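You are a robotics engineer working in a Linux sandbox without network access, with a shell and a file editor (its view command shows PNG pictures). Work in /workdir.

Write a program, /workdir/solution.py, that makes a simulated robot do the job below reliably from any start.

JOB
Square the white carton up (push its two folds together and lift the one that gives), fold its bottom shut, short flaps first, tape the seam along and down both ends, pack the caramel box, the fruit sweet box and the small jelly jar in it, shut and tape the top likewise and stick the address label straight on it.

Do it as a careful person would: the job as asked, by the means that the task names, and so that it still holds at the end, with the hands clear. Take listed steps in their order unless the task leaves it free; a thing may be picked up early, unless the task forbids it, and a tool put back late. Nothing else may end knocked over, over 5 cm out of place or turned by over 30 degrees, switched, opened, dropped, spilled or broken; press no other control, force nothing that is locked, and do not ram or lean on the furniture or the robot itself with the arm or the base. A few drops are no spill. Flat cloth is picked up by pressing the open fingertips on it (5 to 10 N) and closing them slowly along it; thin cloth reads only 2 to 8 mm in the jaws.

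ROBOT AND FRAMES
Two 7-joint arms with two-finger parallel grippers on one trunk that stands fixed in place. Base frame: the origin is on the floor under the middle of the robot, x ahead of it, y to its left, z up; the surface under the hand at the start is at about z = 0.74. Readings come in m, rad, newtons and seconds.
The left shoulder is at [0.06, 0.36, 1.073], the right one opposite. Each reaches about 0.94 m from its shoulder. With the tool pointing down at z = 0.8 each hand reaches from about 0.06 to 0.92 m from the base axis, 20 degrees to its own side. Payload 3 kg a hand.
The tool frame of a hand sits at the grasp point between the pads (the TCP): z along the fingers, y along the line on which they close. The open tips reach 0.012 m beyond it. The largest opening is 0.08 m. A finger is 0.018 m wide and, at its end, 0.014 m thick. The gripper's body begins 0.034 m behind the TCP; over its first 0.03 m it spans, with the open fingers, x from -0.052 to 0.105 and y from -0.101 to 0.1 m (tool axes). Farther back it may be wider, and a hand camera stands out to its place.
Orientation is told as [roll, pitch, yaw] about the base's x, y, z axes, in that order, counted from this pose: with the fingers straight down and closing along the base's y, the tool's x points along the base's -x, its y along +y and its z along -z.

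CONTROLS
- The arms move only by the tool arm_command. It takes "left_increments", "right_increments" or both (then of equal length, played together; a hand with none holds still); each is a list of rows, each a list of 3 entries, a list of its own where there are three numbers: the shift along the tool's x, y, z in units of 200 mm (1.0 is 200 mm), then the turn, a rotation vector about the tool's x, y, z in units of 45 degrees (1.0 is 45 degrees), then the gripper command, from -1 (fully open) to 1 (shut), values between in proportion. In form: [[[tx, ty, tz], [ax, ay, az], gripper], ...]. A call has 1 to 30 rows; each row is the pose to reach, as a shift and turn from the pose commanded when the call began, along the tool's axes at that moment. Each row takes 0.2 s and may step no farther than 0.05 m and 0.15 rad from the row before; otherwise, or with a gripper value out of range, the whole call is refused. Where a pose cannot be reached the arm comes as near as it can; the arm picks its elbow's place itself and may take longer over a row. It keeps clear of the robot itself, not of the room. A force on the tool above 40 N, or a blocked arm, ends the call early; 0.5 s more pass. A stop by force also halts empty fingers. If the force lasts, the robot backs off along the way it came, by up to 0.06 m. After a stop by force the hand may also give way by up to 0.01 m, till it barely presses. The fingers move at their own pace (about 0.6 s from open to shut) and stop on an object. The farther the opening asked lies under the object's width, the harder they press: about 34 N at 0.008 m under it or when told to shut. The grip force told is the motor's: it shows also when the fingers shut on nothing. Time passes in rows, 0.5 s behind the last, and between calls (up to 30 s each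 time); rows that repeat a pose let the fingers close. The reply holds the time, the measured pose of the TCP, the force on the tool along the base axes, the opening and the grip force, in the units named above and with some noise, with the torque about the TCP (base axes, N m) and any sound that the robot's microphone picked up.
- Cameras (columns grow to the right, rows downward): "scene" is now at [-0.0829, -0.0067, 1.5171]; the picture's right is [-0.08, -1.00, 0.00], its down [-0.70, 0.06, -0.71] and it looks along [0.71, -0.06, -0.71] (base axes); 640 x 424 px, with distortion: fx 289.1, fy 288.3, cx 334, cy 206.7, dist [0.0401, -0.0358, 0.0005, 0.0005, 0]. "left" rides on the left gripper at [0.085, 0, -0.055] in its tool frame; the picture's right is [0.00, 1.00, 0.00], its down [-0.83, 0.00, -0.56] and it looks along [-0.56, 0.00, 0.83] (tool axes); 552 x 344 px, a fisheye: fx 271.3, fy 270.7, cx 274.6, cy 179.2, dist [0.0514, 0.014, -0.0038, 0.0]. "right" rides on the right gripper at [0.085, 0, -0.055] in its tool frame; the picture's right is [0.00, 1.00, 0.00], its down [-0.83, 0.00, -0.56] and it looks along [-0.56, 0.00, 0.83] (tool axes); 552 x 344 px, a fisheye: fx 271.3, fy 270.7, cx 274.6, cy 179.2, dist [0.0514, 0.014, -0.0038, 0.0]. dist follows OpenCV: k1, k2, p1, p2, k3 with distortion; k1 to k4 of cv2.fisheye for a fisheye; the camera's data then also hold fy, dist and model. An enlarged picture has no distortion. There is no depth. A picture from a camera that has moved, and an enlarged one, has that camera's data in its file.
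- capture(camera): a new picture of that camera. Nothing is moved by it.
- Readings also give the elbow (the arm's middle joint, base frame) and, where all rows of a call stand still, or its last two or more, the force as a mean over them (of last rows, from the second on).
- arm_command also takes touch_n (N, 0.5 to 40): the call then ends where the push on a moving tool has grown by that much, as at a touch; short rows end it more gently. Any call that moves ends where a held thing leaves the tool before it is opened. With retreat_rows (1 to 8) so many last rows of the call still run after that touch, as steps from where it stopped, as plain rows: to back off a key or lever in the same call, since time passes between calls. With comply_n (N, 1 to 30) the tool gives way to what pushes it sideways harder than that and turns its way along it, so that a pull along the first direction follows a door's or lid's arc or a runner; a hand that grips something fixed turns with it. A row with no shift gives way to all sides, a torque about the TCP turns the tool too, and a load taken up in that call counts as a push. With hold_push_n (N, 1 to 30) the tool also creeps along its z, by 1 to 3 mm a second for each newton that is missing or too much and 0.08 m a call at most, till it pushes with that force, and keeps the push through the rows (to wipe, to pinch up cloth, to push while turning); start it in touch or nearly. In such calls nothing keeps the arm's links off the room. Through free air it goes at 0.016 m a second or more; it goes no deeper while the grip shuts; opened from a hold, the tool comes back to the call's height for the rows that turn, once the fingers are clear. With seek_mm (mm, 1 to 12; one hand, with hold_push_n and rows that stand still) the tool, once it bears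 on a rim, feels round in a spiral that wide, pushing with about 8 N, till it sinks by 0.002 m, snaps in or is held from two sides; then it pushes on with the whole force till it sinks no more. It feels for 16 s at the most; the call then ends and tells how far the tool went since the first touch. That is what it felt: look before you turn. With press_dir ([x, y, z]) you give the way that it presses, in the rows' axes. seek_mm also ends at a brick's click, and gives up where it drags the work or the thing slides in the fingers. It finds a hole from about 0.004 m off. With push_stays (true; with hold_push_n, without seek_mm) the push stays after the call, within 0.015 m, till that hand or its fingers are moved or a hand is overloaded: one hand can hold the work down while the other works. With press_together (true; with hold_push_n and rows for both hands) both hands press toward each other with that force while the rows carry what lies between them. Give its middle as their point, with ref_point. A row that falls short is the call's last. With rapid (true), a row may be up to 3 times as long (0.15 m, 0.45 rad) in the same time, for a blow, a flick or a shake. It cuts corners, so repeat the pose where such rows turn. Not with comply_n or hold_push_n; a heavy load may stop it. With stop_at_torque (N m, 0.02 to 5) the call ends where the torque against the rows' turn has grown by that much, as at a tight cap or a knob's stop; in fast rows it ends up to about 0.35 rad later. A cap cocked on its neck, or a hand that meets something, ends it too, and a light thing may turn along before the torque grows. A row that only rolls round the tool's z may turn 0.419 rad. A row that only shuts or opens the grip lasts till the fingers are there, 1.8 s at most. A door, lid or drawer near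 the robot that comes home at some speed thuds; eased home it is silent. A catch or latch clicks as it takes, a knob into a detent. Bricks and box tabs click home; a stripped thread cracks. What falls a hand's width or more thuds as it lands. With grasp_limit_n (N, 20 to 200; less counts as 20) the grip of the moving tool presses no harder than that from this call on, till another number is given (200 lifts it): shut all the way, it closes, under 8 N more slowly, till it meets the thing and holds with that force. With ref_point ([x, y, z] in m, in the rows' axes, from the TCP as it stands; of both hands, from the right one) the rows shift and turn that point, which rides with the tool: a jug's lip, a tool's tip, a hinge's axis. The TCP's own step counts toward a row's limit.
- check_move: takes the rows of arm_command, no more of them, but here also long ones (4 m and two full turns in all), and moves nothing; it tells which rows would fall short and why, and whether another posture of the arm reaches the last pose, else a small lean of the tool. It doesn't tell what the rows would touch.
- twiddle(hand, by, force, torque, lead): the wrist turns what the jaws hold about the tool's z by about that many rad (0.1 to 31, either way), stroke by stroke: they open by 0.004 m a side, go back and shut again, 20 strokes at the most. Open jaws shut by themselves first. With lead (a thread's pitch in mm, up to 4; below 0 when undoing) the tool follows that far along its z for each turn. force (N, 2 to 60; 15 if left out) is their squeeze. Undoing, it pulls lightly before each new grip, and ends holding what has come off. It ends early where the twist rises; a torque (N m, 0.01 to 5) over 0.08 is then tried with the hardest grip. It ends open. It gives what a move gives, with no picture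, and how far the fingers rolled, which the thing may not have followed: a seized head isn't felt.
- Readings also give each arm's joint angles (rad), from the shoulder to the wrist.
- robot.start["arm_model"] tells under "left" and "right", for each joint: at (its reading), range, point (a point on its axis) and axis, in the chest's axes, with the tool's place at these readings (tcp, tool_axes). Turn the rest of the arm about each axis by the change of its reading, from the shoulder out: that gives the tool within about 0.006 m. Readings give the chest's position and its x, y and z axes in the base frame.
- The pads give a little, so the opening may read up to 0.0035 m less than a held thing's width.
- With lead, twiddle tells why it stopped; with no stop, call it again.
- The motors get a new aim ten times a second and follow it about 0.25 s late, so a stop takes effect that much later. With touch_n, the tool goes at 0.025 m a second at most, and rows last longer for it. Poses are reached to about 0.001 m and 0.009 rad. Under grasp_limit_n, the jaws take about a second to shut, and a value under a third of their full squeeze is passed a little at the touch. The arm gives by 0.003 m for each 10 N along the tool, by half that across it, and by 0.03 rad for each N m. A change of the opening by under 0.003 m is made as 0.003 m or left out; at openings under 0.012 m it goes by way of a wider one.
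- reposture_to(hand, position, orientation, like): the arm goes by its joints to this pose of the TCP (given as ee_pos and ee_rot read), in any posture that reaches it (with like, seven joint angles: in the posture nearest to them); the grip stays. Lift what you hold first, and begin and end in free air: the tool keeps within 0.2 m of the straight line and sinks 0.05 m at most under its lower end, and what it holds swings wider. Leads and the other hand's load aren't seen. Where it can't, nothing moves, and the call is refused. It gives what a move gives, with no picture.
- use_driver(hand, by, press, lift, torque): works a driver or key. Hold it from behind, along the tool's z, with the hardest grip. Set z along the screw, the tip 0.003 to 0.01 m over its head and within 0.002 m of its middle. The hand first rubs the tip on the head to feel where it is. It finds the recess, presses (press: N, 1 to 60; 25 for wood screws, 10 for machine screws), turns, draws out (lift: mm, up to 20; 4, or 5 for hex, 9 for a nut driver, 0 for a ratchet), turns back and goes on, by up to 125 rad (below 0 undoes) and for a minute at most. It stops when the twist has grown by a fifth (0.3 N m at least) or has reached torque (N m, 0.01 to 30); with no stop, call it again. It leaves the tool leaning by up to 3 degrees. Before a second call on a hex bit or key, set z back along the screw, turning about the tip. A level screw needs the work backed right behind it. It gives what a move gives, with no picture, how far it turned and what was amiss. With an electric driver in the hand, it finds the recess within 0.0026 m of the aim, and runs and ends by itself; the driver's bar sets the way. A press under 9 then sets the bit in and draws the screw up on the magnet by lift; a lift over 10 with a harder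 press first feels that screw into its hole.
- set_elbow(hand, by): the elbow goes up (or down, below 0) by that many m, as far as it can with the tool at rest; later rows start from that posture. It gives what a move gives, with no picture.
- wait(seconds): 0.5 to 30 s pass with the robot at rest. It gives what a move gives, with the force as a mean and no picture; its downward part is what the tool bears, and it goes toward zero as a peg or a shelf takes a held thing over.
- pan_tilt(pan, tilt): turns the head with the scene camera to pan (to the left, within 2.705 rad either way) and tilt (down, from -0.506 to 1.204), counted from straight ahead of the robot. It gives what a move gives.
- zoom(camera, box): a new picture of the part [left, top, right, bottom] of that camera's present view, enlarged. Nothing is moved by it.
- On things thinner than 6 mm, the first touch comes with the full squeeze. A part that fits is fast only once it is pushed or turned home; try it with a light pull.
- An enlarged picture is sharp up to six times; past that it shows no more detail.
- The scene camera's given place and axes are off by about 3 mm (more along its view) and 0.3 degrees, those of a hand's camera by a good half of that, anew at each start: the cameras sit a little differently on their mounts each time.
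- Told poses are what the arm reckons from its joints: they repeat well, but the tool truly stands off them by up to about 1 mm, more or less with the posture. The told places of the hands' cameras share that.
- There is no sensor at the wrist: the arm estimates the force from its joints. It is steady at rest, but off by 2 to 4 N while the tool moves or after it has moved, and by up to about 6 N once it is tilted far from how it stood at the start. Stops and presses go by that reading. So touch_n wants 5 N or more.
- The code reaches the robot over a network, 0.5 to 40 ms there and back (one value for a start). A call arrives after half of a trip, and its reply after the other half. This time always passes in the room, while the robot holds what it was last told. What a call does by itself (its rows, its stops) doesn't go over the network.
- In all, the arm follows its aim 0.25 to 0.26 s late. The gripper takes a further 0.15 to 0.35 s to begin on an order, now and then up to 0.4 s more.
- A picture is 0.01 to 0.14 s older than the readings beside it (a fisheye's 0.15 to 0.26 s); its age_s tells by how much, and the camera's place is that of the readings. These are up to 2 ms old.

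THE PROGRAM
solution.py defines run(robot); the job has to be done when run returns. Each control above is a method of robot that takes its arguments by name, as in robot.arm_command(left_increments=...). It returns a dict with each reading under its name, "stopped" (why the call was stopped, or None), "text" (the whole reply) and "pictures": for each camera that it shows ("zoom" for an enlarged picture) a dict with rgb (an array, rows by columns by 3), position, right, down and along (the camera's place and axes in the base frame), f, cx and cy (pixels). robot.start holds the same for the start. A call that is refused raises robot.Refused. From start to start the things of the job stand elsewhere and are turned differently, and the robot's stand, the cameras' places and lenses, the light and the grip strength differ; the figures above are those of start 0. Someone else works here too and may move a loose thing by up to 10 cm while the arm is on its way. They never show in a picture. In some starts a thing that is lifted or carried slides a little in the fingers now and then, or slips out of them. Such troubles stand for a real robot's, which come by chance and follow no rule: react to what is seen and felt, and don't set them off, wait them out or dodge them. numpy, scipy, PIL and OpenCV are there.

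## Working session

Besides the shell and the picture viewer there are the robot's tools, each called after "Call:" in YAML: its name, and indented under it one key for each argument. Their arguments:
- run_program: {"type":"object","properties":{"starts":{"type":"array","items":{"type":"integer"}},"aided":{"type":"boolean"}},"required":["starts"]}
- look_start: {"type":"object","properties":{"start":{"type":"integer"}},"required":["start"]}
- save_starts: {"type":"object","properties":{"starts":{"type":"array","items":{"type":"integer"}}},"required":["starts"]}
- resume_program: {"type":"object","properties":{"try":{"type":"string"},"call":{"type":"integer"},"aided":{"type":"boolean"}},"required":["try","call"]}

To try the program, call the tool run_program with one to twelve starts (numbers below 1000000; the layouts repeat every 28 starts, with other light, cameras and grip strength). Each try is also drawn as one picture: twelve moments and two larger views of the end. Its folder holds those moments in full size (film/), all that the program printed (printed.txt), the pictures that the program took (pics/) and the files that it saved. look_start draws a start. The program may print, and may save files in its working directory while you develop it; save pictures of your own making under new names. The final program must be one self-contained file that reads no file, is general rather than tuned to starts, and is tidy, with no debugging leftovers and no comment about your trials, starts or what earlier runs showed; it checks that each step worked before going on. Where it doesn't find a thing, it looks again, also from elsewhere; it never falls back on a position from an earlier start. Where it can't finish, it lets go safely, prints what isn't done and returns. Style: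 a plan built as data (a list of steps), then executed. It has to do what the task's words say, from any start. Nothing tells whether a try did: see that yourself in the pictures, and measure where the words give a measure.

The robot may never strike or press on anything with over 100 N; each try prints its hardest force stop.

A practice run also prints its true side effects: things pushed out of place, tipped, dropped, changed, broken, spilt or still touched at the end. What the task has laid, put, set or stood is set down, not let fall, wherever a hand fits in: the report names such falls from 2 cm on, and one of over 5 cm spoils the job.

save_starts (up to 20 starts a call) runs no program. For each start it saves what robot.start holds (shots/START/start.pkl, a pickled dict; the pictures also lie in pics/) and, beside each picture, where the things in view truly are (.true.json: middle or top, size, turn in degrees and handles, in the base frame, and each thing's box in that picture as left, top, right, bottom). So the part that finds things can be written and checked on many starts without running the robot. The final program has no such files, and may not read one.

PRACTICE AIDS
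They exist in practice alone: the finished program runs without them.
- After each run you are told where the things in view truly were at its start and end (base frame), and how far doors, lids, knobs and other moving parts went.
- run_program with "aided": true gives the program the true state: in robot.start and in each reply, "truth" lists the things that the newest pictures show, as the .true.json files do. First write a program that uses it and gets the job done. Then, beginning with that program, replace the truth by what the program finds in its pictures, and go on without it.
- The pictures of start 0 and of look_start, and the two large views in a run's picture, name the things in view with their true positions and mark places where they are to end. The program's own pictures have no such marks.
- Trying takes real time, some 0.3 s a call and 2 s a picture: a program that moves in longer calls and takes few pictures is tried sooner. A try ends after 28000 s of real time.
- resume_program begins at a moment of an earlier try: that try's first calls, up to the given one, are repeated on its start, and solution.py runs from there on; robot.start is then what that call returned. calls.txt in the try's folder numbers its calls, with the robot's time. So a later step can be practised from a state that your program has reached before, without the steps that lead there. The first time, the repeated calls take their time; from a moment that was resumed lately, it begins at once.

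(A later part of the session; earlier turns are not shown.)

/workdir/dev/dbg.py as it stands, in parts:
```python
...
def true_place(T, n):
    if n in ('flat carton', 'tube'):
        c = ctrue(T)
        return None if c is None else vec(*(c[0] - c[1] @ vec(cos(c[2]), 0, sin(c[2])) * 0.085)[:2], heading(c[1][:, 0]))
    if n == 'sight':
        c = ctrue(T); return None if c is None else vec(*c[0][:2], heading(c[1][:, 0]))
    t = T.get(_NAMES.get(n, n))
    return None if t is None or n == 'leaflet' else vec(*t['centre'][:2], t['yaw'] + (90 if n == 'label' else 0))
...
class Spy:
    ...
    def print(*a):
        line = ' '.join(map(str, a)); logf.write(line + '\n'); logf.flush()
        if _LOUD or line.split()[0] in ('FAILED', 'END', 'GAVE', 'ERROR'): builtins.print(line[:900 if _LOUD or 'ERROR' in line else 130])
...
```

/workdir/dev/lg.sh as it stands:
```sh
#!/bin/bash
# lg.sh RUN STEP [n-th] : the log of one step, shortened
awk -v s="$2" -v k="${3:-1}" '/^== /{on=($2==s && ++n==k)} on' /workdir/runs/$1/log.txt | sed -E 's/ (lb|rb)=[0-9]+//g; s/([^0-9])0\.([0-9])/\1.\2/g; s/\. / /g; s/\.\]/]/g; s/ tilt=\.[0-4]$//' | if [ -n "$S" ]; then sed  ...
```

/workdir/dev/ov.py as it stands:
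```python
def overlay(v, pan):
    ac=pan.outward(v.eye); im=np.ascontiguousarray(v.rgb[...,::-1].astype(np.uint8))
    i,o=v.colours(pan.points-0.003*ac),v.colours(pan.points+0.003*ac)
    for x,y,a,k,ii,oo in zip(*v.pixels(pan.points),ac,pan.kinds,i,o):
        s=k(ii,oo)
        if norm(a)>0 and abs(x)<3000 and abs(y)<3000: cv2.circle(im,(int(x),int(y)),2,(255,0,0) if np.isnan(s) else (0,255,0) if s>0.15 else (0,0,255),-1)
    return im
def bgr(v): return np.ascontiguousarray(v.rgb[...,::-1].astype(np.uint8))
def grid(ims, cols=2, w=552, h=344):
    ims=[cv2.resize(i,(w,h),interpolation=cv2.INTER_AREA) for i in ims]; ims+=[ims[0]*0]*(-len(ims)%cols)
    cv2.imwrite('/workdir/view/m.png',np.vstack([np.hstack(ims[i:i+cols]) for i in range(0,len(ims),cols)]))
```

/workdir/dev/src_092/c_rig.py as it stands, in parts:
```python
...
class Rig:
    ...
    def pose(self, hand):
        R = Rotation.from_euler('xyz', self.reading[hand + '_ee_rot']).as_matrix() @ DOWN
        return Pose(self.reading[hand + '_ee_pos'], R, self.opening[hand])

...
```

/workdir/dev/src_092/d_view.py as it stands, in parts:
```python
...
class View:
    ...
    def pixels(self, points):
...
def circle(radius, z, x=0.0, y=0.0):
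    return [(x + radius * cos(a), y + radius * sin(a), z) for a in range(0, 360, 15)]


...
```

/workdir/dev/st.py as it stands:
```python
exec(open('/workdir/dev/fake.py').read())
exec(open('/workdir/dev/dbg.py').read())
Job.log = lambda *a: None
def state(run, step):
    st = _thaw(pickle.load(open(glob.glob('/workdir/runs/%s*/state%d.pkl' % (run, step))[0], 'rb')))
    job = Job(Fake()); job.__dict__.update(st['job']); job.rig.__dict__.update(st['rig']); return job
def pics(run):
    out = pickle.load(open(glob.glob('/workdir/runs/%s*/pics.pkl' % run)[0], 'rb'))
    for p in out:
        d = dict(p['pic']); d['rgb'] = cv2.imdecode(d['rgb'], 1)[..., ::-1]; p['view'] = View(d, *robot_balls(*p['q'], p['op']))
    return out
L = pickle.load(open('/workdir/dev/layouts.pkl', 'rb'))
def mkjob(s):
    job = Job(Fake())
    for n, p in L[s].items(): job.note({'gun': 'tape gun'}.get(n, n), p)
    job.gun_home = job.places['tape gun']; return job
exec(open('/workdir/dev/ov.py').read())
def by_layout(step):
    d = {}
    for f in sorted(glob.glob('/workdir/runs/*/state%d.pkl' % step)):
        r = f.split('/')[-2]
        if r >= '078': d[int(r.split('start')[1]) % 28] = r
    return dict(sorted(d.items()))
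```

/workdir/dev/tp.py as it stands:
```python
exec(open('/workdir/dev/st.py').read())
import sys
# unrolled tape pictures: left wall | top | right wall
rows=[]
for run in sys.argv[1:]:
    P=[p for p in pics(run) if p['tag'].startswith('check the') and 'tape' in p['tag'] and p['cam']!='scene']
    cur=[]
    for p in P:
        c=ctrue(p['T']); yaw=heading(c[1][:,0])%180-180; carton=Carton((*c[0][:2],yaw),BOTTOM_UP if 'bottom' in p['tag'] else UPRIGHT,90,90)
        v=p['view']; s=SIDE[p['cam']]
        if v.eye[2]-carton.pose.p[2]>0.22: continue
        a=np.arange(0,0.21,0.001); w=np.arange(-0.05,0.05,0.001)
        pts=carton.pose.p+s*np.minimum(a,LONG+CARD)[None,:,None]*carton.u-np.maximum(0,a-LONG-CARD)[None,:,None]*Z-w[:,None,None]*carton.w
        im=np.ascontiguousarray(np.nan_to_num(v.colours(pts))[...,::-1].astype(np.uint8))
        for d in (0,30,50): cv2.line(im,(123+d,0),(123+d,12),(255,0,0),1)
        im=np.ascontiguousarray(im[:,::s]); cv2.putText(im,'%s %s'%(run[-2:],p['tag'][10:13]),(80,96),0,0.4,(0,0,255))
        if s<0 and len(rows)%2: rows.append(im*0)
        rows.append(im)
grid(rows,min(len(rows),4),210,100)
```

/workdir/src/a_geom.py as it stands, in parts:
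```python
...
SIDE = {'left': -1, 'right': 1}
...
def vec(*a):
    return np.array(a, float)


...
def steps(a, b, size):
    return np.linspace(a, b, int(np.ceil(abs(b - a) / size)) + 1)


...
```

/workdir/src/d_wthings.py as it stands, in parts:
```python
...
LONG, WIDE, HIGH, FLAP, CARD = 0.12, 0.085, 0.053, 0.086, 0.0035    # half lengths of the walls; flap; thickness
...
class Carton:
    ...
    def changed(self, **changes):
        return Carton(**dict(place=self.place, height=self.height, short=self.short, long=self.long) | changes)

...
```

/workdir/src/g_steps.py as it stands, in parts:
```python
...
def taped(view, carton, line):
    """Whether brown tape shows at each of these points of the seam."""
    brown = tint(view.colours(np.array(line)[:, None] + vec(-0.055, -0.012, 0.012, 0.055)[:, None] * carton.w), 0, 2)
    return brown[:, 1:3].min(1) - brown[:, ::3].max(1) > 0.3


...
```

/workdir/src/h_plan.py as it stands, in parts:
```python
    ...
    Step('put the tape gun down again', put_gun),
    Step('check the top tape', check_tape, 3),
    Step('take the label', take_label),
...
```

Call:
run_program:
  starts: [84,85,88,89,92,77,96,97,98,99,101,102]
  aided: true

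```text
start 84: the program ran to its end; ended at 1150 s after 532 calls; force stops 1, the hardest at 40 N; side effects: none; picture: runs/093_start84/film.png
truly, at the start (base frame, m): white carton middle [0.647, 0.03, 0.742], turned -77.0 degrees; caramel box middle [0.574, 0.294, 0.757], turned -132.0 degrees; white carton inside top [0.601, 0.019, 0.828], turned -77.0 degrees; fruit sweet box middle [0.681, 0.316, 0.755], turned -108.0 degrees; small jelly jar middle [0.833, 0.338, 0.769], turned -159.0 degrees; address label middle [0.706, -0.485, 0.815], turned -97.0 degrees; white carton back bottom flap middle [0.59, -0.157, 0.752], turned to 0.0 degrees (shut 90.0, open 0.0); white carton right bottom flap middle [0.602, -0.191, 0.745], turned to -0.0 degrees (shut 90.0, open 0.0); white carton back wall middle [0.684, -0.136, 0.752], turned to 178.0 degrees (shut 90.0, open 0.0); red tape gun middle [0.697, -0.328, 0.769], turned 4.0 degrees; white carton back top flap middle [0.778, -0.115, 0.752], turned to 0.0 degrees (shut 90.0, open 0.0); white carton left wall middle [0.639, 0.064, 0.749], turned to 2.0 degrees (shut 90.0, open 0.0); white carton left bottom flap middle [0.549, 0.044, 0.749], turned to 0.0 degrees (shut 90.0, open 0.0); white carton front bottom flap middle [0.553, 0.009, 0.742], turned to 0.0 degrees (shut 90.0, open 0.0); white carton left top flap middle [0.729, 0.084, 0.749], turned to 0.0 degrees (shut 90.0, open 0.0); label feeder middle [0.732, -0.488, 0.777], turned -97.0 degrees
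truly, at the end (base frame, m): white carton middle [0.672, 0.097, 0.795], turned -58.0 degrees; white carton inside top [0.598, 0.051, 0.748], turned -58.0 degrees; address label middle [0.633, 0.072, 0.85], turned -149.0 degrees
truly, parts that move: white carton back bottom flap turns from 90 (shut) to 0 (open) degrees: 0 at the start, -2.9 to 90.6 on the way, 90 at the end; white carton right bottom flap turns from 90 (shut) to 0 (open) degrees: -0 at the start, -0 to 152.4 on the way, 89.7 at the end; white carton back wall turns from 90 (shut) to 0 (open) degrees: 178 at the start, 45 to 178 on the way, 89.8 at the end; white carton back top flap turns from 90 (shut) to 0 (open) degrees: 0 at the start, 0 to 90.6 on the way, 90.5 at the end; white carton left wall turns from 90 (shut) to 0 (open) degrees: 2 at the start, 2 to 135 on the way, 90.2 at the end; white carton left bottom flap turns from 90 (shut) to 0 (open) degrees: 0 at the start, 0 to 158.1 on the way, 89.7 at the end; white carton front bottom flap turns from 90 (shut) to 0 (open) degrees: 0 at the start, 0 to 90.7 on the way, 90 at the end; white carton left top flap turns from 90 (shut) to 0 (open) degrees: 0 at the start, 0 to 155.3 on the way, 94.7 at the end
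FAILED 2 #19 the left arm was stopped on its way ['shift_goods', 'put', 'approach']
END #531 real 1624

start 85: the program ran to its end; ended at 1318 s after 625 calls; force stops 0; side effects: none; picture: runs/093_start85/film.png
truly, at the start (base frame, m): white carton middle [0.642, 0.184, 0.742], turned -78.0 degrees; caramel box middle [0.806, 0.354, 0.757], turned -178.0 degrees; white carton inside top [0.596, 0.174, 0.828], turned -78.0 degrees; fruit sweet box middle [0.692, 0.449, 0.755], turned 82.0 degrees; small jelly jar middle [0.497, 0.469, 0.769], turned 136.0 degrees; address label middle [0.671, -0.326, 0.815], turned -78.0 degrees; white carton left bottom flap middle [0.544, 0.199, 0.749], turned to 0.0 degrees (shut 90.0, open 0.0); white carton back bottom flap middle [0.584, -0.002, 0.752], turned to 0.0 degrees (shut 90.0, open 0.0); white carton left wall middle [0.635, 0.218, 0.749], turned to 2.0 degrees (shut 90.0, open 0.0); white carton front bottom flap middle [0.548, 0.164, 0.742], turned to 0.0 degrees (shut 90.0, open 0.0); white carton back wall middle [0.678, 0.018, 0.752], turned to 178.0 degrees (shut 90.0, open 0.0); white carton left top flap middle [0.725, 0.238, 0.749], turned to 0.0 degrees (shut 90.0, open 0.0); white carton front top flap middle [0.736, 0.204, 0.742], turned to 0.0 degrees (shut 90.0, open 0.0)
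truly, at the end (base frame, m): white carton middle [0.622, 0.182, 0.795], turned -60.0 degrees; caramel box middle [0.591, 0.132, 0.763], turned -149.0 degrees; white carton inside top [0.547, 0.139, 0.748], turned -60.0 degrees; address label middle [0.578, 0.16, 0.85], turned -150.0 degrees
truly, parts that move: white carton left bottom flap turns from 90 (shut) to 0 (open) degrees: 0 at the start, 0 to 149.2 on the way, 89.7 at the end; white carton back bottom flap turns from 90 (shut) to 0 (open) degrees: 0 at the start, -2.8 to 90.6 on the way, 90 at the end; white carton left wall turns from 90 (shut) to 0 (open) degrees: 2 at the start, 2 to 135 on the way, 89.5 at the end; white carton front bottom flap turns from 90 (shut) to 0 (open) degrees: 0 at the start, 0 to 90.5 on the way, 90 at the end; white carton back wall turns from 90 (shut) to 0 (open) degrees: 178 at the start, 45 to 178 on the way, 90.5 at the end; white carton left top flap turns from 90 (shut) to 0 (open) degrees: 0 at the start, 0 to 154.7 on the way, 94.3 at the end; white carton front top flap turns from 90 (shut) to 0 (open) degrees: 0 at the start, 0 to 90.5 on the way, 90.5 at the end; white carton back top flap turns from 90 (shut) to 0 (open) degrees: 0 at the start, -0.1 to 90.6 on the way, 90.5 at the end
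END #625 real 1808

start 88: the program ran to its end; ended at 1385 s after 625 calls; force stops 0; side effects: none; picture: runs/093_start88/film.png
truly, at the start (base frame, m): white carton middle [0.697, 0.192, 0.742], turned -82.0 degrees; caramel box middle [0.926, 0.448, 0.757], turned 114.0 degrees; white carton inside top [0.65, 0.185, 0.828], turned -82.0 degrees; fruit sweet box middle [0.786, 0.596, 0.755], turned 148.0 degrees; small jelly jar middle [0.636, 0.433, 0.769], turned 143.0 degrees; address label middle [0.729, -0.337, 0.815], turned -85.0 degrees; white carton back bottom flap middle [0.624, 0.01, 0.752], turned to 0.0 degrees (shut 90.0, open 0.0); white carton back wall middle [0.72, 0.023, 0.752], turned to 178.0 degrees (shut 90.0, open 0.0); white carton left bottom flap middle [0.601, 0.214, 0.749], turned to 0.0 degrees (shut 90.0, open 0.0); white carton front bottom flap middle [0.601, 0.179, 0.742], turned to 0.0 degrees (shut 90.0, open 0.0); white carton left wall middle [0.692, 0.226, 0.749], turned to 2.0 degrees (shut 90.0, open 0.0); white carton back top flap middle [0.815, 0.036, 0.752], turned to 0.0 degrees (shut 90.0, open 0.0)
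truly, at the end (base frame, m): white carton middle [0.768, 0.147, 0.795], turned -56.0 degrees; caramel box middle [0.742, 0.095, 0.763], turned -144.0 degrees; address label middle [0.732, 0.116, 0.85], turned -146.0 degrees
truly, parts that move: white carton back bottom flap turns from 90 (shut) to 0 (open) degrees: 0 at the start, -2.7 to 90.3 on the way, 90 at the end; white carton back wall turns from 90 (shut) to 0 (open) degrees: 178 at the start, 45 to 178 on the way, 92.3 at the end; white carton left bottom flap turns from 90 (shut) to 0 (open) degrees: 0 at the start, 0 to 164.5 on the way, 89.7 at the end; white carton front bottom flap turns from 90 (shut) to 0 (open) degrees: 0 at the start, 0 to 90.5 on the way, 90.1 at the end; white carton left wall turns from 90 (shut) to 0 (open) degrees: 2 at the start, 2 to 135 on the way, 87.7 at the end; white carton back top flap turns from 90 (shut) to 0 (open) degrees: 0 at the start, -1.2 to 90.4 on the way, 90.3 at the end; white carton left top flap turns from 90 (shut) to 0 (open) degrees: 0 at the start, 0 to 158.8 on the way, 97 at the end; white carton front top flap turns from 90 (shut) to 0 (open) degrees: 0 at the start, -0.1 to 90.4 on the way, 90.4 at the end
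FAILED 14 #266 the carton has moved ['close_in', 'confirm']
FAILED 16 #325 the left arm was stopped on its way ['approach', 'travel', 'swing']
END #624 real 2082

start 89: the program ran to its end; ended at 1445 s after 700 calls; force stops 0; side effects: none; picture: runs/093_start89/film.png
truly, at the start (base frame, m): white carton middle [0.616, 0.287, 0.742], turned -60.0 degrees; caramel box middle [0.508, 0.521, 0.757], turned 114.0 degrees; white carton inside top [0.575, 0.264, 0.828], turned -60.0 degrees; fruit sweet box middle [0.628, 0.548, 0.755], turned -104.0 degrees; small jelly jar middle [0.747, 0.625, 0.769], turned 154.0 degrees; address label middle [0.729, -0.224, 0.815], turned -75.0 degrees; white carton back bottom flap middle [0.616, 0.092, 0.752], turned to 0.0 degrees (shut 90.0, open 0.0); white carton front bottom flap middle [0.532, 0.239, 0.742], turned to 0.0 degrees (shut 90.0, open 0.0); white carton left bottom flap middle [0.518, 0.272, 0.749], turned to 0.0 degrees (shut 90.0, open 0.0); white carton left wall middle [0.599, 0.317, 0.749], turned to 2.0 degrees (shut 90.0, open 0.0)
truly, at the end (base frame, m): white carton middle [0.669, 0.315, 0.795], turned -51.0 degrees; caramel box middle [0.646, 0.26, 0.763], turned -142.0 degrees; white carton inside top [0.601, 0.26, 0.748], turned -51.0 degrees; fruit sweet box middle [0.563, 0.274, 0.762], turned -145.0 degrees; address label middle [0.634, 0.281, 0.85], turned -142.0 degrees; white carton left top flap middle [0.555, 0.32, 0.841], turned to 93.7 degrees (shut 90.0, open 0.0)
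truly, parts that move: white carton back bottom flap turns from 90 (shut) to 0 (open) degrees: 0 at the start, -2.7 to 90.4 on the way, 90 at the end; white carton front bottom flap turns from 90 (shut) to 0 (open) degrees: 0 at the start, -1.2 to 90.3 on the way, 90.1 at the end; white carton left bottom flap turns from 90 (shut) to 0 (open) degrees: 0 at the start, 0 to 151.8 on the way, 89.7 at the end; white carton left wall turns from 90 (shut) to 0 (open) degrees: 2 at the start, 2 to 135 on the way, 87.7 at the end; white carton left top flap turns from 90 (shut) to 0 (open) degrees: 0 at the start, 0 to 153.9 on the way, 93.7 at the end; white carton front top flap turns from 90 (shut) to 0 (open) degrees: 0 at the start, -0.7 to 90.4 on the way, 90.3 at the end; white carton back wall turns from 90 (shut) to 0 (open) degrees: 178 at the start, 45 to 178 on the way, 92.3 at the end; white carton back top flap turns from 90 (shut) to 0 (open) degrees: 0 at the start, -0.5 to 90.4 on the way, 90.3 at the end
FAILED 2 #29 the left arm was stopped on its way ['shift_goods', 'put', 'approach']
FAILED 17 #374 the left arm was stopped on its way ['approach', 'travel', 'swing']
END #700 real 2064

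start 92: the program ran to its end; ended at 1181 s after 546 calls; force stops 0; side effects: none; picture: runs/093_start92/film.png
truly, at the start (base frame, m): white carton middle [0.651, 0.08, 0.742], turned -92.0 degrees; caramel box middle [0.602, 0.397, 0.757], turned 100.0 degrees; white carton inside top [0.604, 0.081, 0.828], turned -92.0 degrees; fruit sweet box middle [0.679, 0.329, 0.755], turned -95.0 degrees; small jelly jar middle [0.774, 0.359, 0.769], turned -64.0 degrees; address label middle [0.555, -0.423, 0.815], turned -92.0 degrees; white carton back bottom flap middle [0.549, -0.087, 0.752], turned to 0.0 degrees (shut 90.0, open 0.0); white carton right bottom flap middle [0.552, -0.122, 0.745], turned to -0.0 degrees (shut 90.0, open 0.0); white carton back wall middle [0.645, -0.09, 0.752], turned to 178.0 degrees (shut 90.0, open 0.0); red tape gun middle [0.672, -0.296, 0.769], turned -2.0 degrees; label feeder middle [0.581, -0.423, 0.777], turned -92.0 degrees; white carton back top flap middle [0.742, -0.093, 0.752], turned to 0.0 degrees (shut 90.0, open 0.0); white carton front bottom flap middle [0.555, 0.083, 0.742], turned to 0.0 degrees (shut 90.0, open 0.0); white carton left bottom flap middle [0.56, 0.118, 0.749], turned to 0.0 degrees (shut 90.0, open 0.0)
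truly, at the end (base frame, m): white carton middle [0.665, 0.154, 0.795], turned -53.0 degrees; white carton inside top [0.596, 0.102, 0.748], turned -53.0 degrees; address label middle [0.625, 0.129, 0.85], turned -143.0 degrees
truly, parts that move: white carton back bottom flap turns from 90 (shut) to 0 (open) degrees: 0 at the start, -2.9 to 90.6 on the way, 90 at the end; white carton right bottom flap turns from 90 (shut) to 0 (open) degrees: -0 at the start, -0 to 149.9 on the way, 89.7 at the end; white carton back wall turns from 90 (shut) to 0 (open) degrees: 178 at the start, 45 to 178 on the way, 90.4 at the end; white carton back top flap turns from 90 (shut) to 0 (open) degrees: 0 at the start, -0.9 to 90.6 on the way, 90.5 at the end; white carton front bottom flap turns from 90 (shut) to 0 (open) degrees: 0 at the start, 0 to 90.7 on the way, 90 at the end; white carton left bottom flap turns from 90 (shut) to 0 (open) degrees: 0 at the start, 0 to 162 on the way, 89.7 at the end; white carton left top flap turns from 90 (shut) to 0 (open) degrees: 0 at the start, 0 to 155.7 on the way, 95.2 at the end; white carton left wall turns from 90 (shut) to 0 (open) degrees: 2 at the start, 2 to 135 on the way, 89.6 at the end
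FAILED 2 #49 the left arm was stopped on its way ['shift_goods', 'put', 'approach']
END #546 real 1712

start 77: the program ran to its end; ended at 1357 s after 637 calls; force stops 0; side effects: none; picture: runs/093_start77/film.png
truly, at the start (base frame, m): white carton middle [0.651, 0.255, 0.742], turned -82.0 degrees; caramel box middle [0.534, 0.572, 0.757], turned -90.0 degrees; white carton inside top [0.604, 0.248, 0.828], turned -82.0 degrees; fruit sweet box middle [0.62, 0.538, 0.755], turned -88.0 degrees; small jelly jar middle [0.79, 0.567, 0.769], turned -44.0 degrees; address label middle [0.646, -0.256, 0.815], turned -82.0 degrees; white carton back bottom flap middle [0.58, 0.073, 0.752], turned to 0.0 degrees (shut 90.0, open 0.0); white carton right bottom flap middle [0.589, 0.039, 0.745], turned to -0.0 degrees (shut 90.0, open 0.0); white carton back wall middle [0.676, 0.087, 0.752], turned to 178.0 degrees (shut 90.0, open 0.0); white carton front bottom flap middle [0.555, 0.241, 0.742], turned to 0.0 degrees (shut 90.0, open 0.0); white carton left bottom flap middle [0.554, 0.276, 0.749], turned to 0.0 degrees (shut 90.0, open 0.0); white carton back top flap middle [0.771, 0.101, 0.752], turned to 0.0 degrees (shut 90.0, open 0.0); white carton left wall middle [0.645, 0.29, 0.749], turned to 2.0 degrees (shut 90.0, open 0.0); red tape gun middle [0.739, -0.111, 0.769], turned 8.0 degrees; white carton front top flap middle [0.746, 0.269, 0.742], turned to 0.0 degrees (shut 90.0, open 0.0); label feeder middle [0.672, -0.253, 0.777], turned -82.0 degrees
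truly, at the end (base frame, m): white carton middle [0.644, 0.282, 0.795], turned -53.0 degrees; address label middle [0.609, 0.249, 0.85], turned -144.0 degrees; white carton left top flap middle [0.528, 0.292, 0.84], turned to 95.3 degrees (shut 90.0, open 0.0)
truly, parts that move: white carton back bottom flap turns from 90 (shut) to 0 (open) degrees: 0 at the start, -2.8 to 90.5 on the way, 90 at the end; white carton right bottom flap turns from 90 (shut) to 0 (open) degrees: -0 at the start, -0 to 151.6 on the way, 89.7 at the end; white carton back wall turns from 90 (shut) to 0 (open) degrees: 178 at the start, 45 to 178 on the way, 90.7 at the end; white carton front bottom flap turns from 90 (shut) to 0 (open) degrees: 0 at the start, 0 to 90.6 on the way, 90 at the end; white carton left bottom flap turns from 90 (shut) to 0 (open) degrees: 0 at the start, 0 to 159.7 on the way, 89.7 at the end; white carton back top flap turns from 90 (shut) to 0 (open) degrees: 0 at the start, 0 to 90.6 on the way, 90.5 at the end; white carton left wall turns from 90 (shut) to 0 (open) degrees: 2 at the start, 2 to 135 on the way, 89.3 at the end; white carton front top flap turns from 90 (shut) to 0 (open) degrees: 0 at the start, -0.4 to 90.5 on the way, 90.5 at the end
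FAILED 30 #601 the tape gun has not come down on the table as it should ['lay_gun', 'put']
END #636 real 1929

start 96: the program ran to its end; ended at 1524 s after 709 calls; force stops 0; side effects: none; picture: runs/093_start96/film.png
truly, at the start (base frame, m): caramel box middle [0.473, 0.517, 0.757], turned 18.0 degrees; white carton inside top [0.606, 0.281, 0.828], turned -78.0 degrees; fruit sweet box middle [0.606, 0.634, 0.755], turned -84.0 degrees; small jelly jar middle [0.766, 0.535, 0.769], turned -62.0 degrees; address label middle [0.68, -0.219, 0.815], turned -78.0 degrees; white carton back bottom flap middle [0.594, 0.105, 0.752], turned to 0.0 degrees (shut 90.0, open 0.0); white carton back wall middle [0.688, 0.125, 0.752], turned to 178.0 degrees (shut 90.0, open 0.0); white carton front bottom flap middle [0.558, 0.271, 0.742], turned to 0.0 degrees (shut 90.0, open 0.0); white carton left bottom flap middle [0.555, 0.306, 0.749], turned to 0.0 degrees (shut 90.0, open 0.0); red tape gun middle [0.763, -0.068, 0.769], turned 12.0 degrees; label feeder middle [0.705, -0.214, 0.777], turned -78.0 degrees; white carton back top flap middle [0.782, 0.145, 0.752], turned to 0.0 degrees (shut 90.0, open 0.0); white carton left wall middle [0.645, 0.325, 0.749], turned to 2.0 degrees (shut 90.0, open 0.0)
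truly, at the end (base frame, m): white carton middle [0.7, 0.139, 0.795], turned -53.0 degrees; white carton inside top [0.631, 0.087, 0.748], turned -53.0 degrees; address label middle [0.661, 0.108, 0.85], turned -144.0 degrees
truly, parts that move: white carton back bottom flap turns from 90 (shut) to 0 (open) degrees: 0 at the start, -2.8 to 90.4 on the way, 90 at the end; white carton back wall turns from 90 (shut) to 0 (open) degrees: 178 at the start, 45 to 178 on the way, 91.6 at the end; white carton front bottom flap turns from 90 (shut) to 0 (open) degrees: 0 at the start, 0 to 90.6 on the way, 90 at the end; white carton left bottom flap turns from 90 (shut) to 0 (open) degrees: 0 at the start, 0 to 161.8 on the way, 89.7 at the end; white carton back top flap turns from 90 (shut) to 0 (open) degrees: 0 at the start, 0 to 90.5 on the way, 90.4 at the end; white carton left wall turns from 90 (shut) to 0 (open) degrees: 2 at the start, 2 to 135 on the way, 88.4 at the end; white carton left top flap turns from 90 (shut) to 0 (open) degrees: 0 at the start, 0 to 157.6 on the way, 96 at the end; white carton front top flap turns from 90 (shut) to 0 (open) degrees: 0 at the start, -0.3 to 90.5 on the way, 90.4 at the end
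FAILED 24 #519 the tape does not cover the seam and both ends []
FAILED 31 #706 the right arm finds no way there ['slide_gun', 'slide', 'reach_for']
FAILED 31 #709 the right arm finds no way there ['slide_gun', 'slide', 'reach_for']
FAILED 31 #709 the right arm finds no way there ['slide_gun', 'slide', 'reach_for']
FAILED 31 #709 the right arm finds no way there ['slide_gun', 'slide', 'reach_for']
GAVE UP
END #709 real 2240

start 97: the program ran to its end; ended at 1211 s after 560 calls; force stops 0; side effects: none; picture: runs/093_start97/film.png
truly, at the start (base frame, m): caramel box middle [0.851, 0.274, 0.757], turned -22.0 degrees; white carton inside top [0.648, 0.074, 0.828], turned -89.0 degrees; fruit sweet box middle [0.661, 0.276, 0.755], turned -18.0 degrees; small jelly jar middle [0.881, 0.178, 0.769], turned 83.0 degrees; address label middle [0.622, -0.432, 0.815], turned -89.0 degrees; red tape gun middle [0.734, -0.3, 0.769], turned 1.0 degrees; white carton left bottom flap middle [0.602, 0.108, 0.749], turned to 0.0 degrees (shut 90.0, open 0.0); white carton right bottom flap middle [0.605, -0.132, 0.745], turned to -0.0 degrees (shut 90.0, open 0.0); label feeder middle [0.648, -0.431, 0.777], turned -89.0 degrees; white carton back bottom flap middle [0.601, -0.097, 0.752], turned to 0.0 degrees (shut 90.0, open 0.0); white carton back wall middle [0.697, -0.096, 0.752], turned to 178.0 degrees (shut 90.0, open 0.0); white carton front bottom flap middle [0.598, 0.073, 0.742], turned to 0.0 degrees (shut 90.0, open 0.0); white carton back top flap middle [0.794, -0.094, 0.752], turned to 0.0 degrees (shut 90.0, open 0.0); white carton left wall middle [0.694, 0.109, 0.749], turned to 2.0 degrees (shut 90.0, open 0.0); white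 carton left top flap middle [0.787, 0.111, 0.749], turned to 0.0 degrees (shut 90.0, open 0.0)
truly, at the end (base frame, m): white carton middle [0.683, 0.147, 0.795], turned -59.0 degrees; white carton inside top [0.609, 0.102, 0.748], turned -59.0 degrees; small jelly jar middle [0.573, 0.055, 0.775], turned -22.0 degrees; address label middle [0.649, 0.112, 0.85], turned -150.0 degrees
truly, parts that move: white carton left bottom flap turns from 90 (shut) to 0 (open) degrees: 0 at the start, 0 to 158.9 on the way, 89.7 at the end; white carton right bottom flap turns from 90 (shut) to 0 (open) degrees: -0 at the start, -0 to 154 on the way, 89.7 at the end; white carton back bottom flap turns from 90 (shut) to 0 (open) degrees: 0 at the start, -2.8 to 90.4 on the way, 90 at the end; white carton back wall turns from 90 (shut) to 0 (open) degrees: 178 at the start, 45 to 178 on the way, 91.8 at the end; white carton front bottom flap turns from 90 (shut) to 0 (open) degrees: 0 at the start, 0 to 90.5 on the way, 90 at the end; white carton back top flap turns from 90 (shut) to 0 (open) degrees: 0 at the start, 0 to 90.5 on the way, 90.4 at the end; white carton left wall turns from 90 (shut) to 0 (open) degrees: 2 at the start, 2 to 135 on the way, 88.2 at the end; white carton left top flap turns from 90 (shut) to 0 (open) degrees: 0 at the start, 0 to 157 on the way, 95.9 at the end
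END #560 real 1698

start 98: the program ran to its end; ended at 1264 s after 586 calls; force stops 0; side effects: none; picture: runs/093_start98/film.png
truly, at the start (base frame, m): white carton middle [0.634, 0.044, 0.742], turned -96.0 degrees; caramel box middle [0.557, 0.226, 0.757], turned 168.0 degrees; white carton inside top [0.587, 0.049, 0.828], turned -96.0 degrees; fruit sweet box middle [0.656, 0.379, 0.755], turned -126.0 degrees; small jelly jar middle [0.831, 0.191, 0.769], turned -71.0 degrees; address label middle [0.503, -0.45, 0.815], turned -96.0 degrees; white carton back wall middle [0.617, -0.125, 0.752], turned to 178.0 degrees (shut 90.0, open 0.0); white carton back bottom flap middle [0.521, -0.115, 0.752], turned to 0.0 degrees (shut 90.0, open 0.0); white carton back top flap middle [0.713, -0.135, 0.752], turned to 0.0 degrees (shut 90.0, open 0.0); red tape gun middle [0.629, -0.332, 0.769], turned -6.0 degrees; white carton front bottom flap middle [0.538, 0.054, 0.742], turned to 0.0 degrees (shut 90.0, open 0.0); white carton left wall middle [0.638, 0.079, 0.749], turned to 2.0 degrees (shut 90.0, open 0.0); white carton front top flap middle [0.73, 0.034, 0.742], turned to 0.0 degrees (shut 90.0, open 0.0); white carton left bottom flap middle [0.546, 0.088, 0.749], turned to 0.0 degrees (shut 90.0, open 0.0); white carton left top flap middle [0.73, 0.069, 0.749], turned to 0.0 degrees (shut 90.0, open 0.0); label feeder middle [0.529, -0.453, 0.777], turned -96.0 degrees
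truly, at the end (base frame, m): white carton middle [0.649, 0.095, 0.795], turned -52.0 degrees; caramel box middle [0.627, 0.041, 0.763], turned -141.0 degrees; address label middle [0.503, -0.45, 0.815], turned -96.0 degrees; label feeder middle [0.529, -0.453, 0.777], turned -96.0 degrees
truly, parts that move: white carton back wall turns from 90 (shut) to 0 (open) degrees: 178 at the start, 45 to 178 on the way, 89.9 at the end; white carton back bottom flap turns from 90 (shut) to 0 (open) degrees: 0 at the start, -2.9 to 90.6 on the way, 90 at the end; white carton back top flap turns from 90 (shut) to 0 (open) degrees: 0 at the start, 0 to 90.5 on the way, 78.3 at the end; white carton front bottom flap turns from 90 (shut) to 0 (open) degrees: 0 at the start, 0 to 90.5 on the way, 90 at the end; white carton left wall turns from 90 (shut) to 0 (open) degrees: 2 at the start, 2 to 135 on the way, 90.1 at the end; white carton front top flap turns from 90 (shut) to 0 (open) degrees: 0 at the start, -0.2 to 90.7 on the way, 79.2 at the end; white carton left bottom flap turns from 90 (shut) to 0 (open) degrees: 0 at the start, 0 to 160.4 on the way, 89.7 at the end; white carton left top flap turns from 90 (shut) to 0 (open) degrees: 0 at the start, 0 to 154 on the way, 94.1 at the end
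FAILED 12 #220 the tape gun has not come down on the table as it should ['lay_gun', 'put']
FAILED 23 #464 the tape gun has not come down on the table as it should ['lay_gun', 'put']
FAILED 23 #471 the tape gun has not come down on the table as it should ['lay_gun', 'put']
FAILED 23 #474 the right arm was stopped on its way ['lay_gun', 'put', 'approach']
FAILED 24 #492 the tape does not cover the seam and both ends []
FAILED 22 #570 the right arm was stopped on its way ['poise_gun', '<genexpr>', 'travel']
FAILED 21 #583 the right arm finds no way there ['hoist_gun', 'free_gun', 'slide_gun']
FAILED 21 #586 the right arm finds no way there ['hoist_gun', 'free_gun', 'slide_gun']
FAILED 21 #586 the right arm finds no way there ['hoist_gun', 'free_gun', 'slide_gun']
FAILED 21 #586 the right arm finds no way there ['hoist_gun', 'free_gun', 'slide_gun']
GAVE UP
END #586 real 1855

start 99: the program ran to its end; ended at 1236 s after 572 calls; force stops 0; side effects: none; picture: runs/093_start99/film.png
truly, at the start (base frame, m): caramel box middle [0.902, 0.175, 0.757], turned 127.0 degrees; white carton inside top [0.674, -0.109, 0.828], turned -99.0 degrees; fruit sweet box middle [0.751, 0.065, 0.755], turned -163.0 degrees; small jelly jar middle [0.765, 0.22, 0.769], turned -47.0 degrees; address label middle [0.565, -0.603, 0.815], turned -99.0 degrees; white carton right bottom flap middle [0.598, -0.304, 0.745], turned to -0.0 degrees (shut 90.0, open 0.0); white carton back bottom flap middle [0.599, -0.269, 0.752], turned to 0.0 degrees (shut 90.0, open 0.0); white carton back wall middle [0.695, -0.284, 0.752], turned to 178.0 degrees (shut 90.0, open 0.0); red tape gun middle [0.697, -0.491, 0.769], turned -9.0 degrees; label feeder middle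 [0.591, -0.607, 0.777], turned -99.0 degrees; white carton back top flap middle [0.79, -0.298, 0.752], turned to 0.0 degrees (shut 90.0, open 0.0); white carton left bottom flap middle [0.634, -0.067, 0.749], turned to 0.0 degrees (shut 90.0, open 0.0); white carton front bottom flap middle [0.625, -0.101, 0.742], turned to 0.0 degrees (shut 90.0, open 0.0)
truly, at the end (base frame, m): white carton middle [0.731, 0.097, 0.795], turned -54.0 degrees; address label middle [0.694, 0.066, 0.85], turned 36.0 degrees
truly, parts that move: white carton right bottom flap turns from 90 (shut) to 0 (open) degrees: -0 at the start, -0 to 149.5 on the way, 89.7 at the end; white carton back bottom flap turns from 90 (shut) to 0 (open) degrees: 0 at the start, -2.7 to 90.6 on the way, 90 at the end; white carton back wall turns from 90 (shut) to 0 (open) degrees: 178 at the start, 45 to 178 on the way, 90.6 at the end; white carton back top flap turns from 90 (shut) to 0 (open) degrees: 0 at the start, 0 to 90.6 on the way, 90.5 at the end; white carton left bottom flap turns from 90 (shut) to 0 (open) degrees: 0 at the start, 0 to 162.5 on the way, 89.7 at the end; white carton front bottom flap turns from 90 (shut) to 0 (open) degrees: 0 at the start, 0 to 90.7 on the way, 90 at the end; white carton left wall turns from 90 (shut) to 0 (open) degrees: 2 at the start, 2 to 135 on the way, 89.4 at the end; white carton left top flap turns from 90 (shut) to 0 (open) degrees: 0 at the start, 0 to 154.6 on the way, 94.5 at the end
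FAILED 11 #196 the carton has moved ['confirm']
END #572 real 1791

start 101: the program ran to its end; ended at 1706 s after 774 calls; force stops 1, the hardest at 40 N; side effects: none; picture: runs/093_start101/film.png
truly, at the start (base frame, m): white carton middle [0.686, -0.137, 0.742], turned -103.0 degrees; caramel box middle [0.67, 0.121, 0.757], turned 141.0 degrees; white carton inside top [0.64, -0.127, 0.828], turned -103.0 degrees; fruit sweet box middle [0.848, 0.104, 0.755], turned -26.0 degrees; small jelly jar middle [0.922, 0.194, 0.769], turned -104.0 degrees; address label middle [0.652, -0.645, 0.815], turned -93.0 degrees; white carton back bottom flap middle [0.554, -0.282, 0.752], turned to 0.0 degrees (shut 90.0, open 0.0); white carton right bottom flap middle [0.551, -0.317, 0.745], turned to -0.0 degrees (shut 90.0, open 0.0); white carton back wall middle [0.648, -0.303, 0.752], turned to 178.0 degrees (shut 90.0, open 0.0); white carton front bottom flap middle [0.592, -0.116, 0.742], turned to 0.0 degrees (shut 90.0, open 0.0); white carton left bottom flap middle [0.603, -0.083, 0.749], turned to 0.0 degrees (shut 90.0, open 0.0); white carton back top flap middle [0.742, -0.324, 0.752], turned to 0.0 degrees (shut 90.0, open 0.0); white carton left wall middle [0.693, -0.103, 0.749], turned to 2.0 degrees (shut 90.0, open 0.0); white carton front top flap middle [0.78, -0.159, 0.742], turned to 0.0 degrees (shut 90.0, open 0.0)
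truly, at the end (base frame, m): white carton middle [0.75, 0.12, 0.795], turned -54.0 degrees; address label middle [0.652, -0.645, 0.815], turned -93.0 degrees
truly, parts that move: white carton back bottom flap turns from 90 (shut) to 0 (open) degrees: 0 at the start, -2.7 to 90.4 on the way, 90 at the end; white carton right bottom flap turns from 90 (shut) to 0 (open) degrees: -0 at the start, -0 to 153.1 on the way, 89.7 at the end; white carton back wall turns from 90 (shut) to 0 (open) degrees: 178 at the start, 45 to 178 on the way, 92 at the end; white carton front bottom flap turns from 90 (shut) to 0 (open) degrees: 0 at the start, 0 to 90.4 on the way, 90 at the end; white carton left bottom flap turns from 90 (shut) to 0 (open) degrees: 0 at the start, 0 to 157.8 on the way, 89.7 at the end; white carton back top flap turns from 90 (shut) to 0 (open) degrees: 0 at the start, 0 to 90.4 on the way, 90.4 at the end; white carton left wall turns from 90 (shut) to 0 (open) degrees: 2 at the start, 2 to 135 on the way, 88 at the end; white carton front top flap turns from 90 (shut) to 0 (open) degrees: 0 at the start, -0.4 to 90.4 on the way, 90.4 at the end
FAILED 24 #492 the tape does not cover the seam and both ends []
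FAILED 24 #573 the tape does not cover the seam and both ends []
FAILED 24 #669 the tape does not cover the seam and both ends []
FAILED 24 #769 the tape does not cover the seam and both ends []
GAVE UP
END #774 real 2582

start 102: the program ran to its end; ended at 1210 s after 552 calls; force stops 0; side effects: none; picture: runs/093_start102/film.png
truly, at the start (base frame, m): caramel box middle [0.697, 0.353, 0.757], turned -118.0 degrees; white carton inside top [0.689, 0.139, 0.828], turned -96.0 degrees; fruit sweet box middle [0.896, 0.425, 0.755], turned 118.0 degrees; small jelly jar middle [0.893, 0.278, 0.769], turned -84.0 degrees; address label middle [0.577, -0.408, 0.815], turned -92.0 degrees; red tape gun middle [0.728, -0.261, 0.769], turned -11.0 degrees; white carton left bottom flap middle [0.648, 0.179, 0.749], turned to 0.0 degrees (shut 90.0, open 0.0); white carton right bottom flap middle [0.623, -0.06, 0.745], turned to -0.0 degrees (shut 90.0, open 0.0); white carton back wall middle [0.718, -0.035, 0.752], turned to 178.0 degrees (shut 90.0, open 0.0); white carton back bottom flap middle [0.622, -0.025, 0.752], turned to 0.0 degrees (shut 90.0, open 0.0); white carton front bottom flap middle [0.64, 0.144, 0.742], turned to 0.0 degrees (shut 90.0, open 0.0); label feeder middle [0.603, -0.409, 0.777], turned -92.0 degrees; white carton back top flap middle [0.814, -0.045, 0.752], turned to 0.0 degrees (shut 90.0, open 0.0); white carton left wall middle [0.74, 0.169, 0.749], turned to 2.0 degrees (shut 90.0, open 0.0)
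truly, at the end (base frame, m): white carton middle [0.749, 0.14, 0.795], turned -51.0 degrees; white carton inside top [0.682, 0.086, 0.748], turned -51.0 degrees; small jelly jar middle [0.653, 0.036, 0.774], turned 164.0 degrees; address label middle [0.718, 0.106, 0.85], turned -142.0 degrees
truly, parts that move: white carton left bottom flap turns from 90 (shut) to 0 (open) degrees: 0 at the start, 0 to 155.2 on the way, 89.7 at the end; white carton right bottom flap turns from 90 (shut) to 0 (open) degrees: -0 at the start, -0 to 155.5 on the way, 89.7 at the end; white carton back wall turns from 90 (shut) to 0 (open) degrees: 178 at the start, 45 to 178 on the way, 92.2 at the end; white carton back bottom flap turns from 90 (shut) to 0 (open) degrees: 0 at the start, -2.8 to 90.4 on the way, 90 at the end; white carton front bottom flap turns from 90 (shut) to 0 (open) degrees: 0 at the start, -1.1 to 90.4 on the way, 90 at the end; white carton back top flap turns from 90 (shut) to 0 (open) degrees: 0 at the start, 0 to 90.4 on the way, 90.3 at the end; white carton left wall turns from 90 (shut) to 0 (open) degrees: 2 at the start, 2 to 135 on the way, 87.8 at the end; white carton left top flap turns from 90 (shut) to 0 (open) degrees: 0 at the start, 0 to 158.8 on the way, 97.1 at the end
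END #552 real 1833
```

```bash
cd /workdir; python3 dev/tp.py 093_start96 093_start98 093_start101; S=1 W=150 dev/lg.sh 093_start101 22 | grep -v SOUND | head -24;  S=1 W=150 dev/lg.sh 093_start101 24; cat > /tmp/a.py <<'E'
exec(open('/workdir/dev/st.py').read())
ims=[]
for r,n in (('093_start101',492),('093_start96',519),('093_start98',492)):
    job=state(r,24); c=job.carton
    P=[p for p in pics(r) if p['n']<=n and p['tag']=='check the top tape']
    c=c.changed(place=true_place(P[-1]['T'],'sight'))
    for p in P[-2:]:
        im=bgr(p['view']); out=SIDE[p['cam']]*c.u; end=c.pose.p+out*LONG
        line = [end - out * along for along in steps(0.01, LONG, 0.01)] + [end + out * CARD - Z * down for down in steps(0.012, 0.04, 0.007)]
        print(r,p['n'],p['cam'],1*taped(p['view'],c,line))
        for x,y in zip(*p['view'].pixels((np.array(line)[:, None] + vec(-0.055, -0.012, 0.012, 0.055)[:, None] * c.w).reshape(-1,3))): cv2.circle(im,(int(x),int(y)),1,(255,0,0),-1)
        ims.append(im)
import shutil; shutil.copy('view/m.png','view/t.png'); grid(ims,2)
E
python3 /tmp/a.py
```

```text
== 22 tape the top #429 t=944 real 1400
#432 sight [.676 .063] [-55 1.8 -0 .3 -1.9 -3.4] .95 ERR -2,-3/-.5 bt=42 ft=41 lt=95 rt=96
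#437 poised 12 1.9 F [ 1 2 -0] [ 0 -2 -3] bt=42 ft=41 lt=95 rt=96
#438 in hand -.0002 .5833 F [ 1 2 -0] [ 0 -2 -3] bt=42 ft=41 lt=95 rt=96
#442 confirm [.675 .067] [-54.8 3.4 0 -1 -4.3 -3.7] .66 ERR -3,1/-.3 bt=42 ft=41 lt=95 rt=96
#444 held rol [186 -0 21] w=22.0 G=21 M=-.02 off [-1 -1 -2] F [-4 -2 22] [-1 -2 -3] lt=95 rt=96
#446 bear .001 rol [134 1 -53] w=22.2 G=21 M=-.65 off [-1 -0 -2] F [-4 -2 24] [ 4 -1 -3] lt=95 rt=96
#447 rolled [112 14] .0 rol [112 0 15] w=22.0 G=21 M=-.01 off [-0 -0 -0] F [-5 -2 24] [ 0 -2 -6] lt=95 rt=96
#448 bear .001 rol [113 0 11] w=22.0 G=21 M=.52 off [-0 -2 -1] F [-4 -2 24] [ 1 -2 3] lt=95 rt=96
#449 rolled [39 12] .0 rol [39 1 12] w=22.0 G=21 M=-.11 off [ 0 -1 0] F [-4 -2 24] [-0 -2 -3] lt=95 rt=96
#455 steady 1 1.1 .0203 F [ 3 1 -0] [-0 -3 -4] lt=95 rt=96
#458 rolled [-2 8] .1 rol [-3 0 12] w=22.0 G=21 M=.15 off [-0 -1 -0] F [-2 -1 25] [ 2 -3 7] lt=95 rt=96
#459 rolled [-51 6] -.9 rol [-48 1 10] w=22.2 G=21 M=-.59 off [-1 0 -0] F [-3 -1 26] [-1 -3 3] lt=95 rt=96
#460 rolled [-94 4] -.9 rol [-92 -1 7] w=22.4 G=21 M=-.55 off [-2 1 0] F [-3 -1 26] [-2 -1 1] lt=95 rt=96
#461 rolled [-145 -8] .1 rol [-145 0 -8] w=22.2 G=21 M=.27 off [ 0 -1 -0] F [-2 -1 25] [-2 -2 -4] lt=95 rt=96
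#462 bear .0016 rol [-135 -0 -4] w=22.2 G=21 M=.54 off [-0 -2 1] F [-3 -1 26] [-6 -2 -4] lt=95 rt=96
#463 rolled [-129 -51] .4 rol [-130 0 -52] w=23.0 G=21 M=.32 off [ 1 -3 1] F [-2 -1 26] [-4 -1 -5] lt=95 rt=96
#464 rolled [-126 -53] .5 rol [-132 -0 -51] w=23.6 G=20 M=.66 off [ 1 -5 -0] F [-2 -1 26] [-9 -3 3] lt=95 rt=96
== 24 check the top tape #480 t=1077 real 1622
#488 sight [.676 .064] [-54.1 1.5 .1 -2.2 .7 1.6] .78 ERR -2,-2/.5 lt=95 rt=96
FAILED 24 #492 the tape does not cover the seam and both ends []
093_start101 490 left [1 1 1 1 1 1 1 1 1 1 1 1 1 1 1 1 1]
093_start101 492 right [1 1 1 1 1 1 1 1 1 1 1 1 0 0 0 0 0]
093_start96 517 right [0 0 0 0 0 0 0 0 0 0 0 0 0 0 0 0 0]
093_start96 519 left [0 0 0 0 0 0 0 0 0 0 0 0 0 0 0 0 0]
093_start98 489 right [0 1 1 0 0 0 0 0 0 0 0 0 0 0 0 0 0]
093_start98 492 left [0 0 0 0 0 0 0 0 0 0 0 0 0 0 0 0 0]
```

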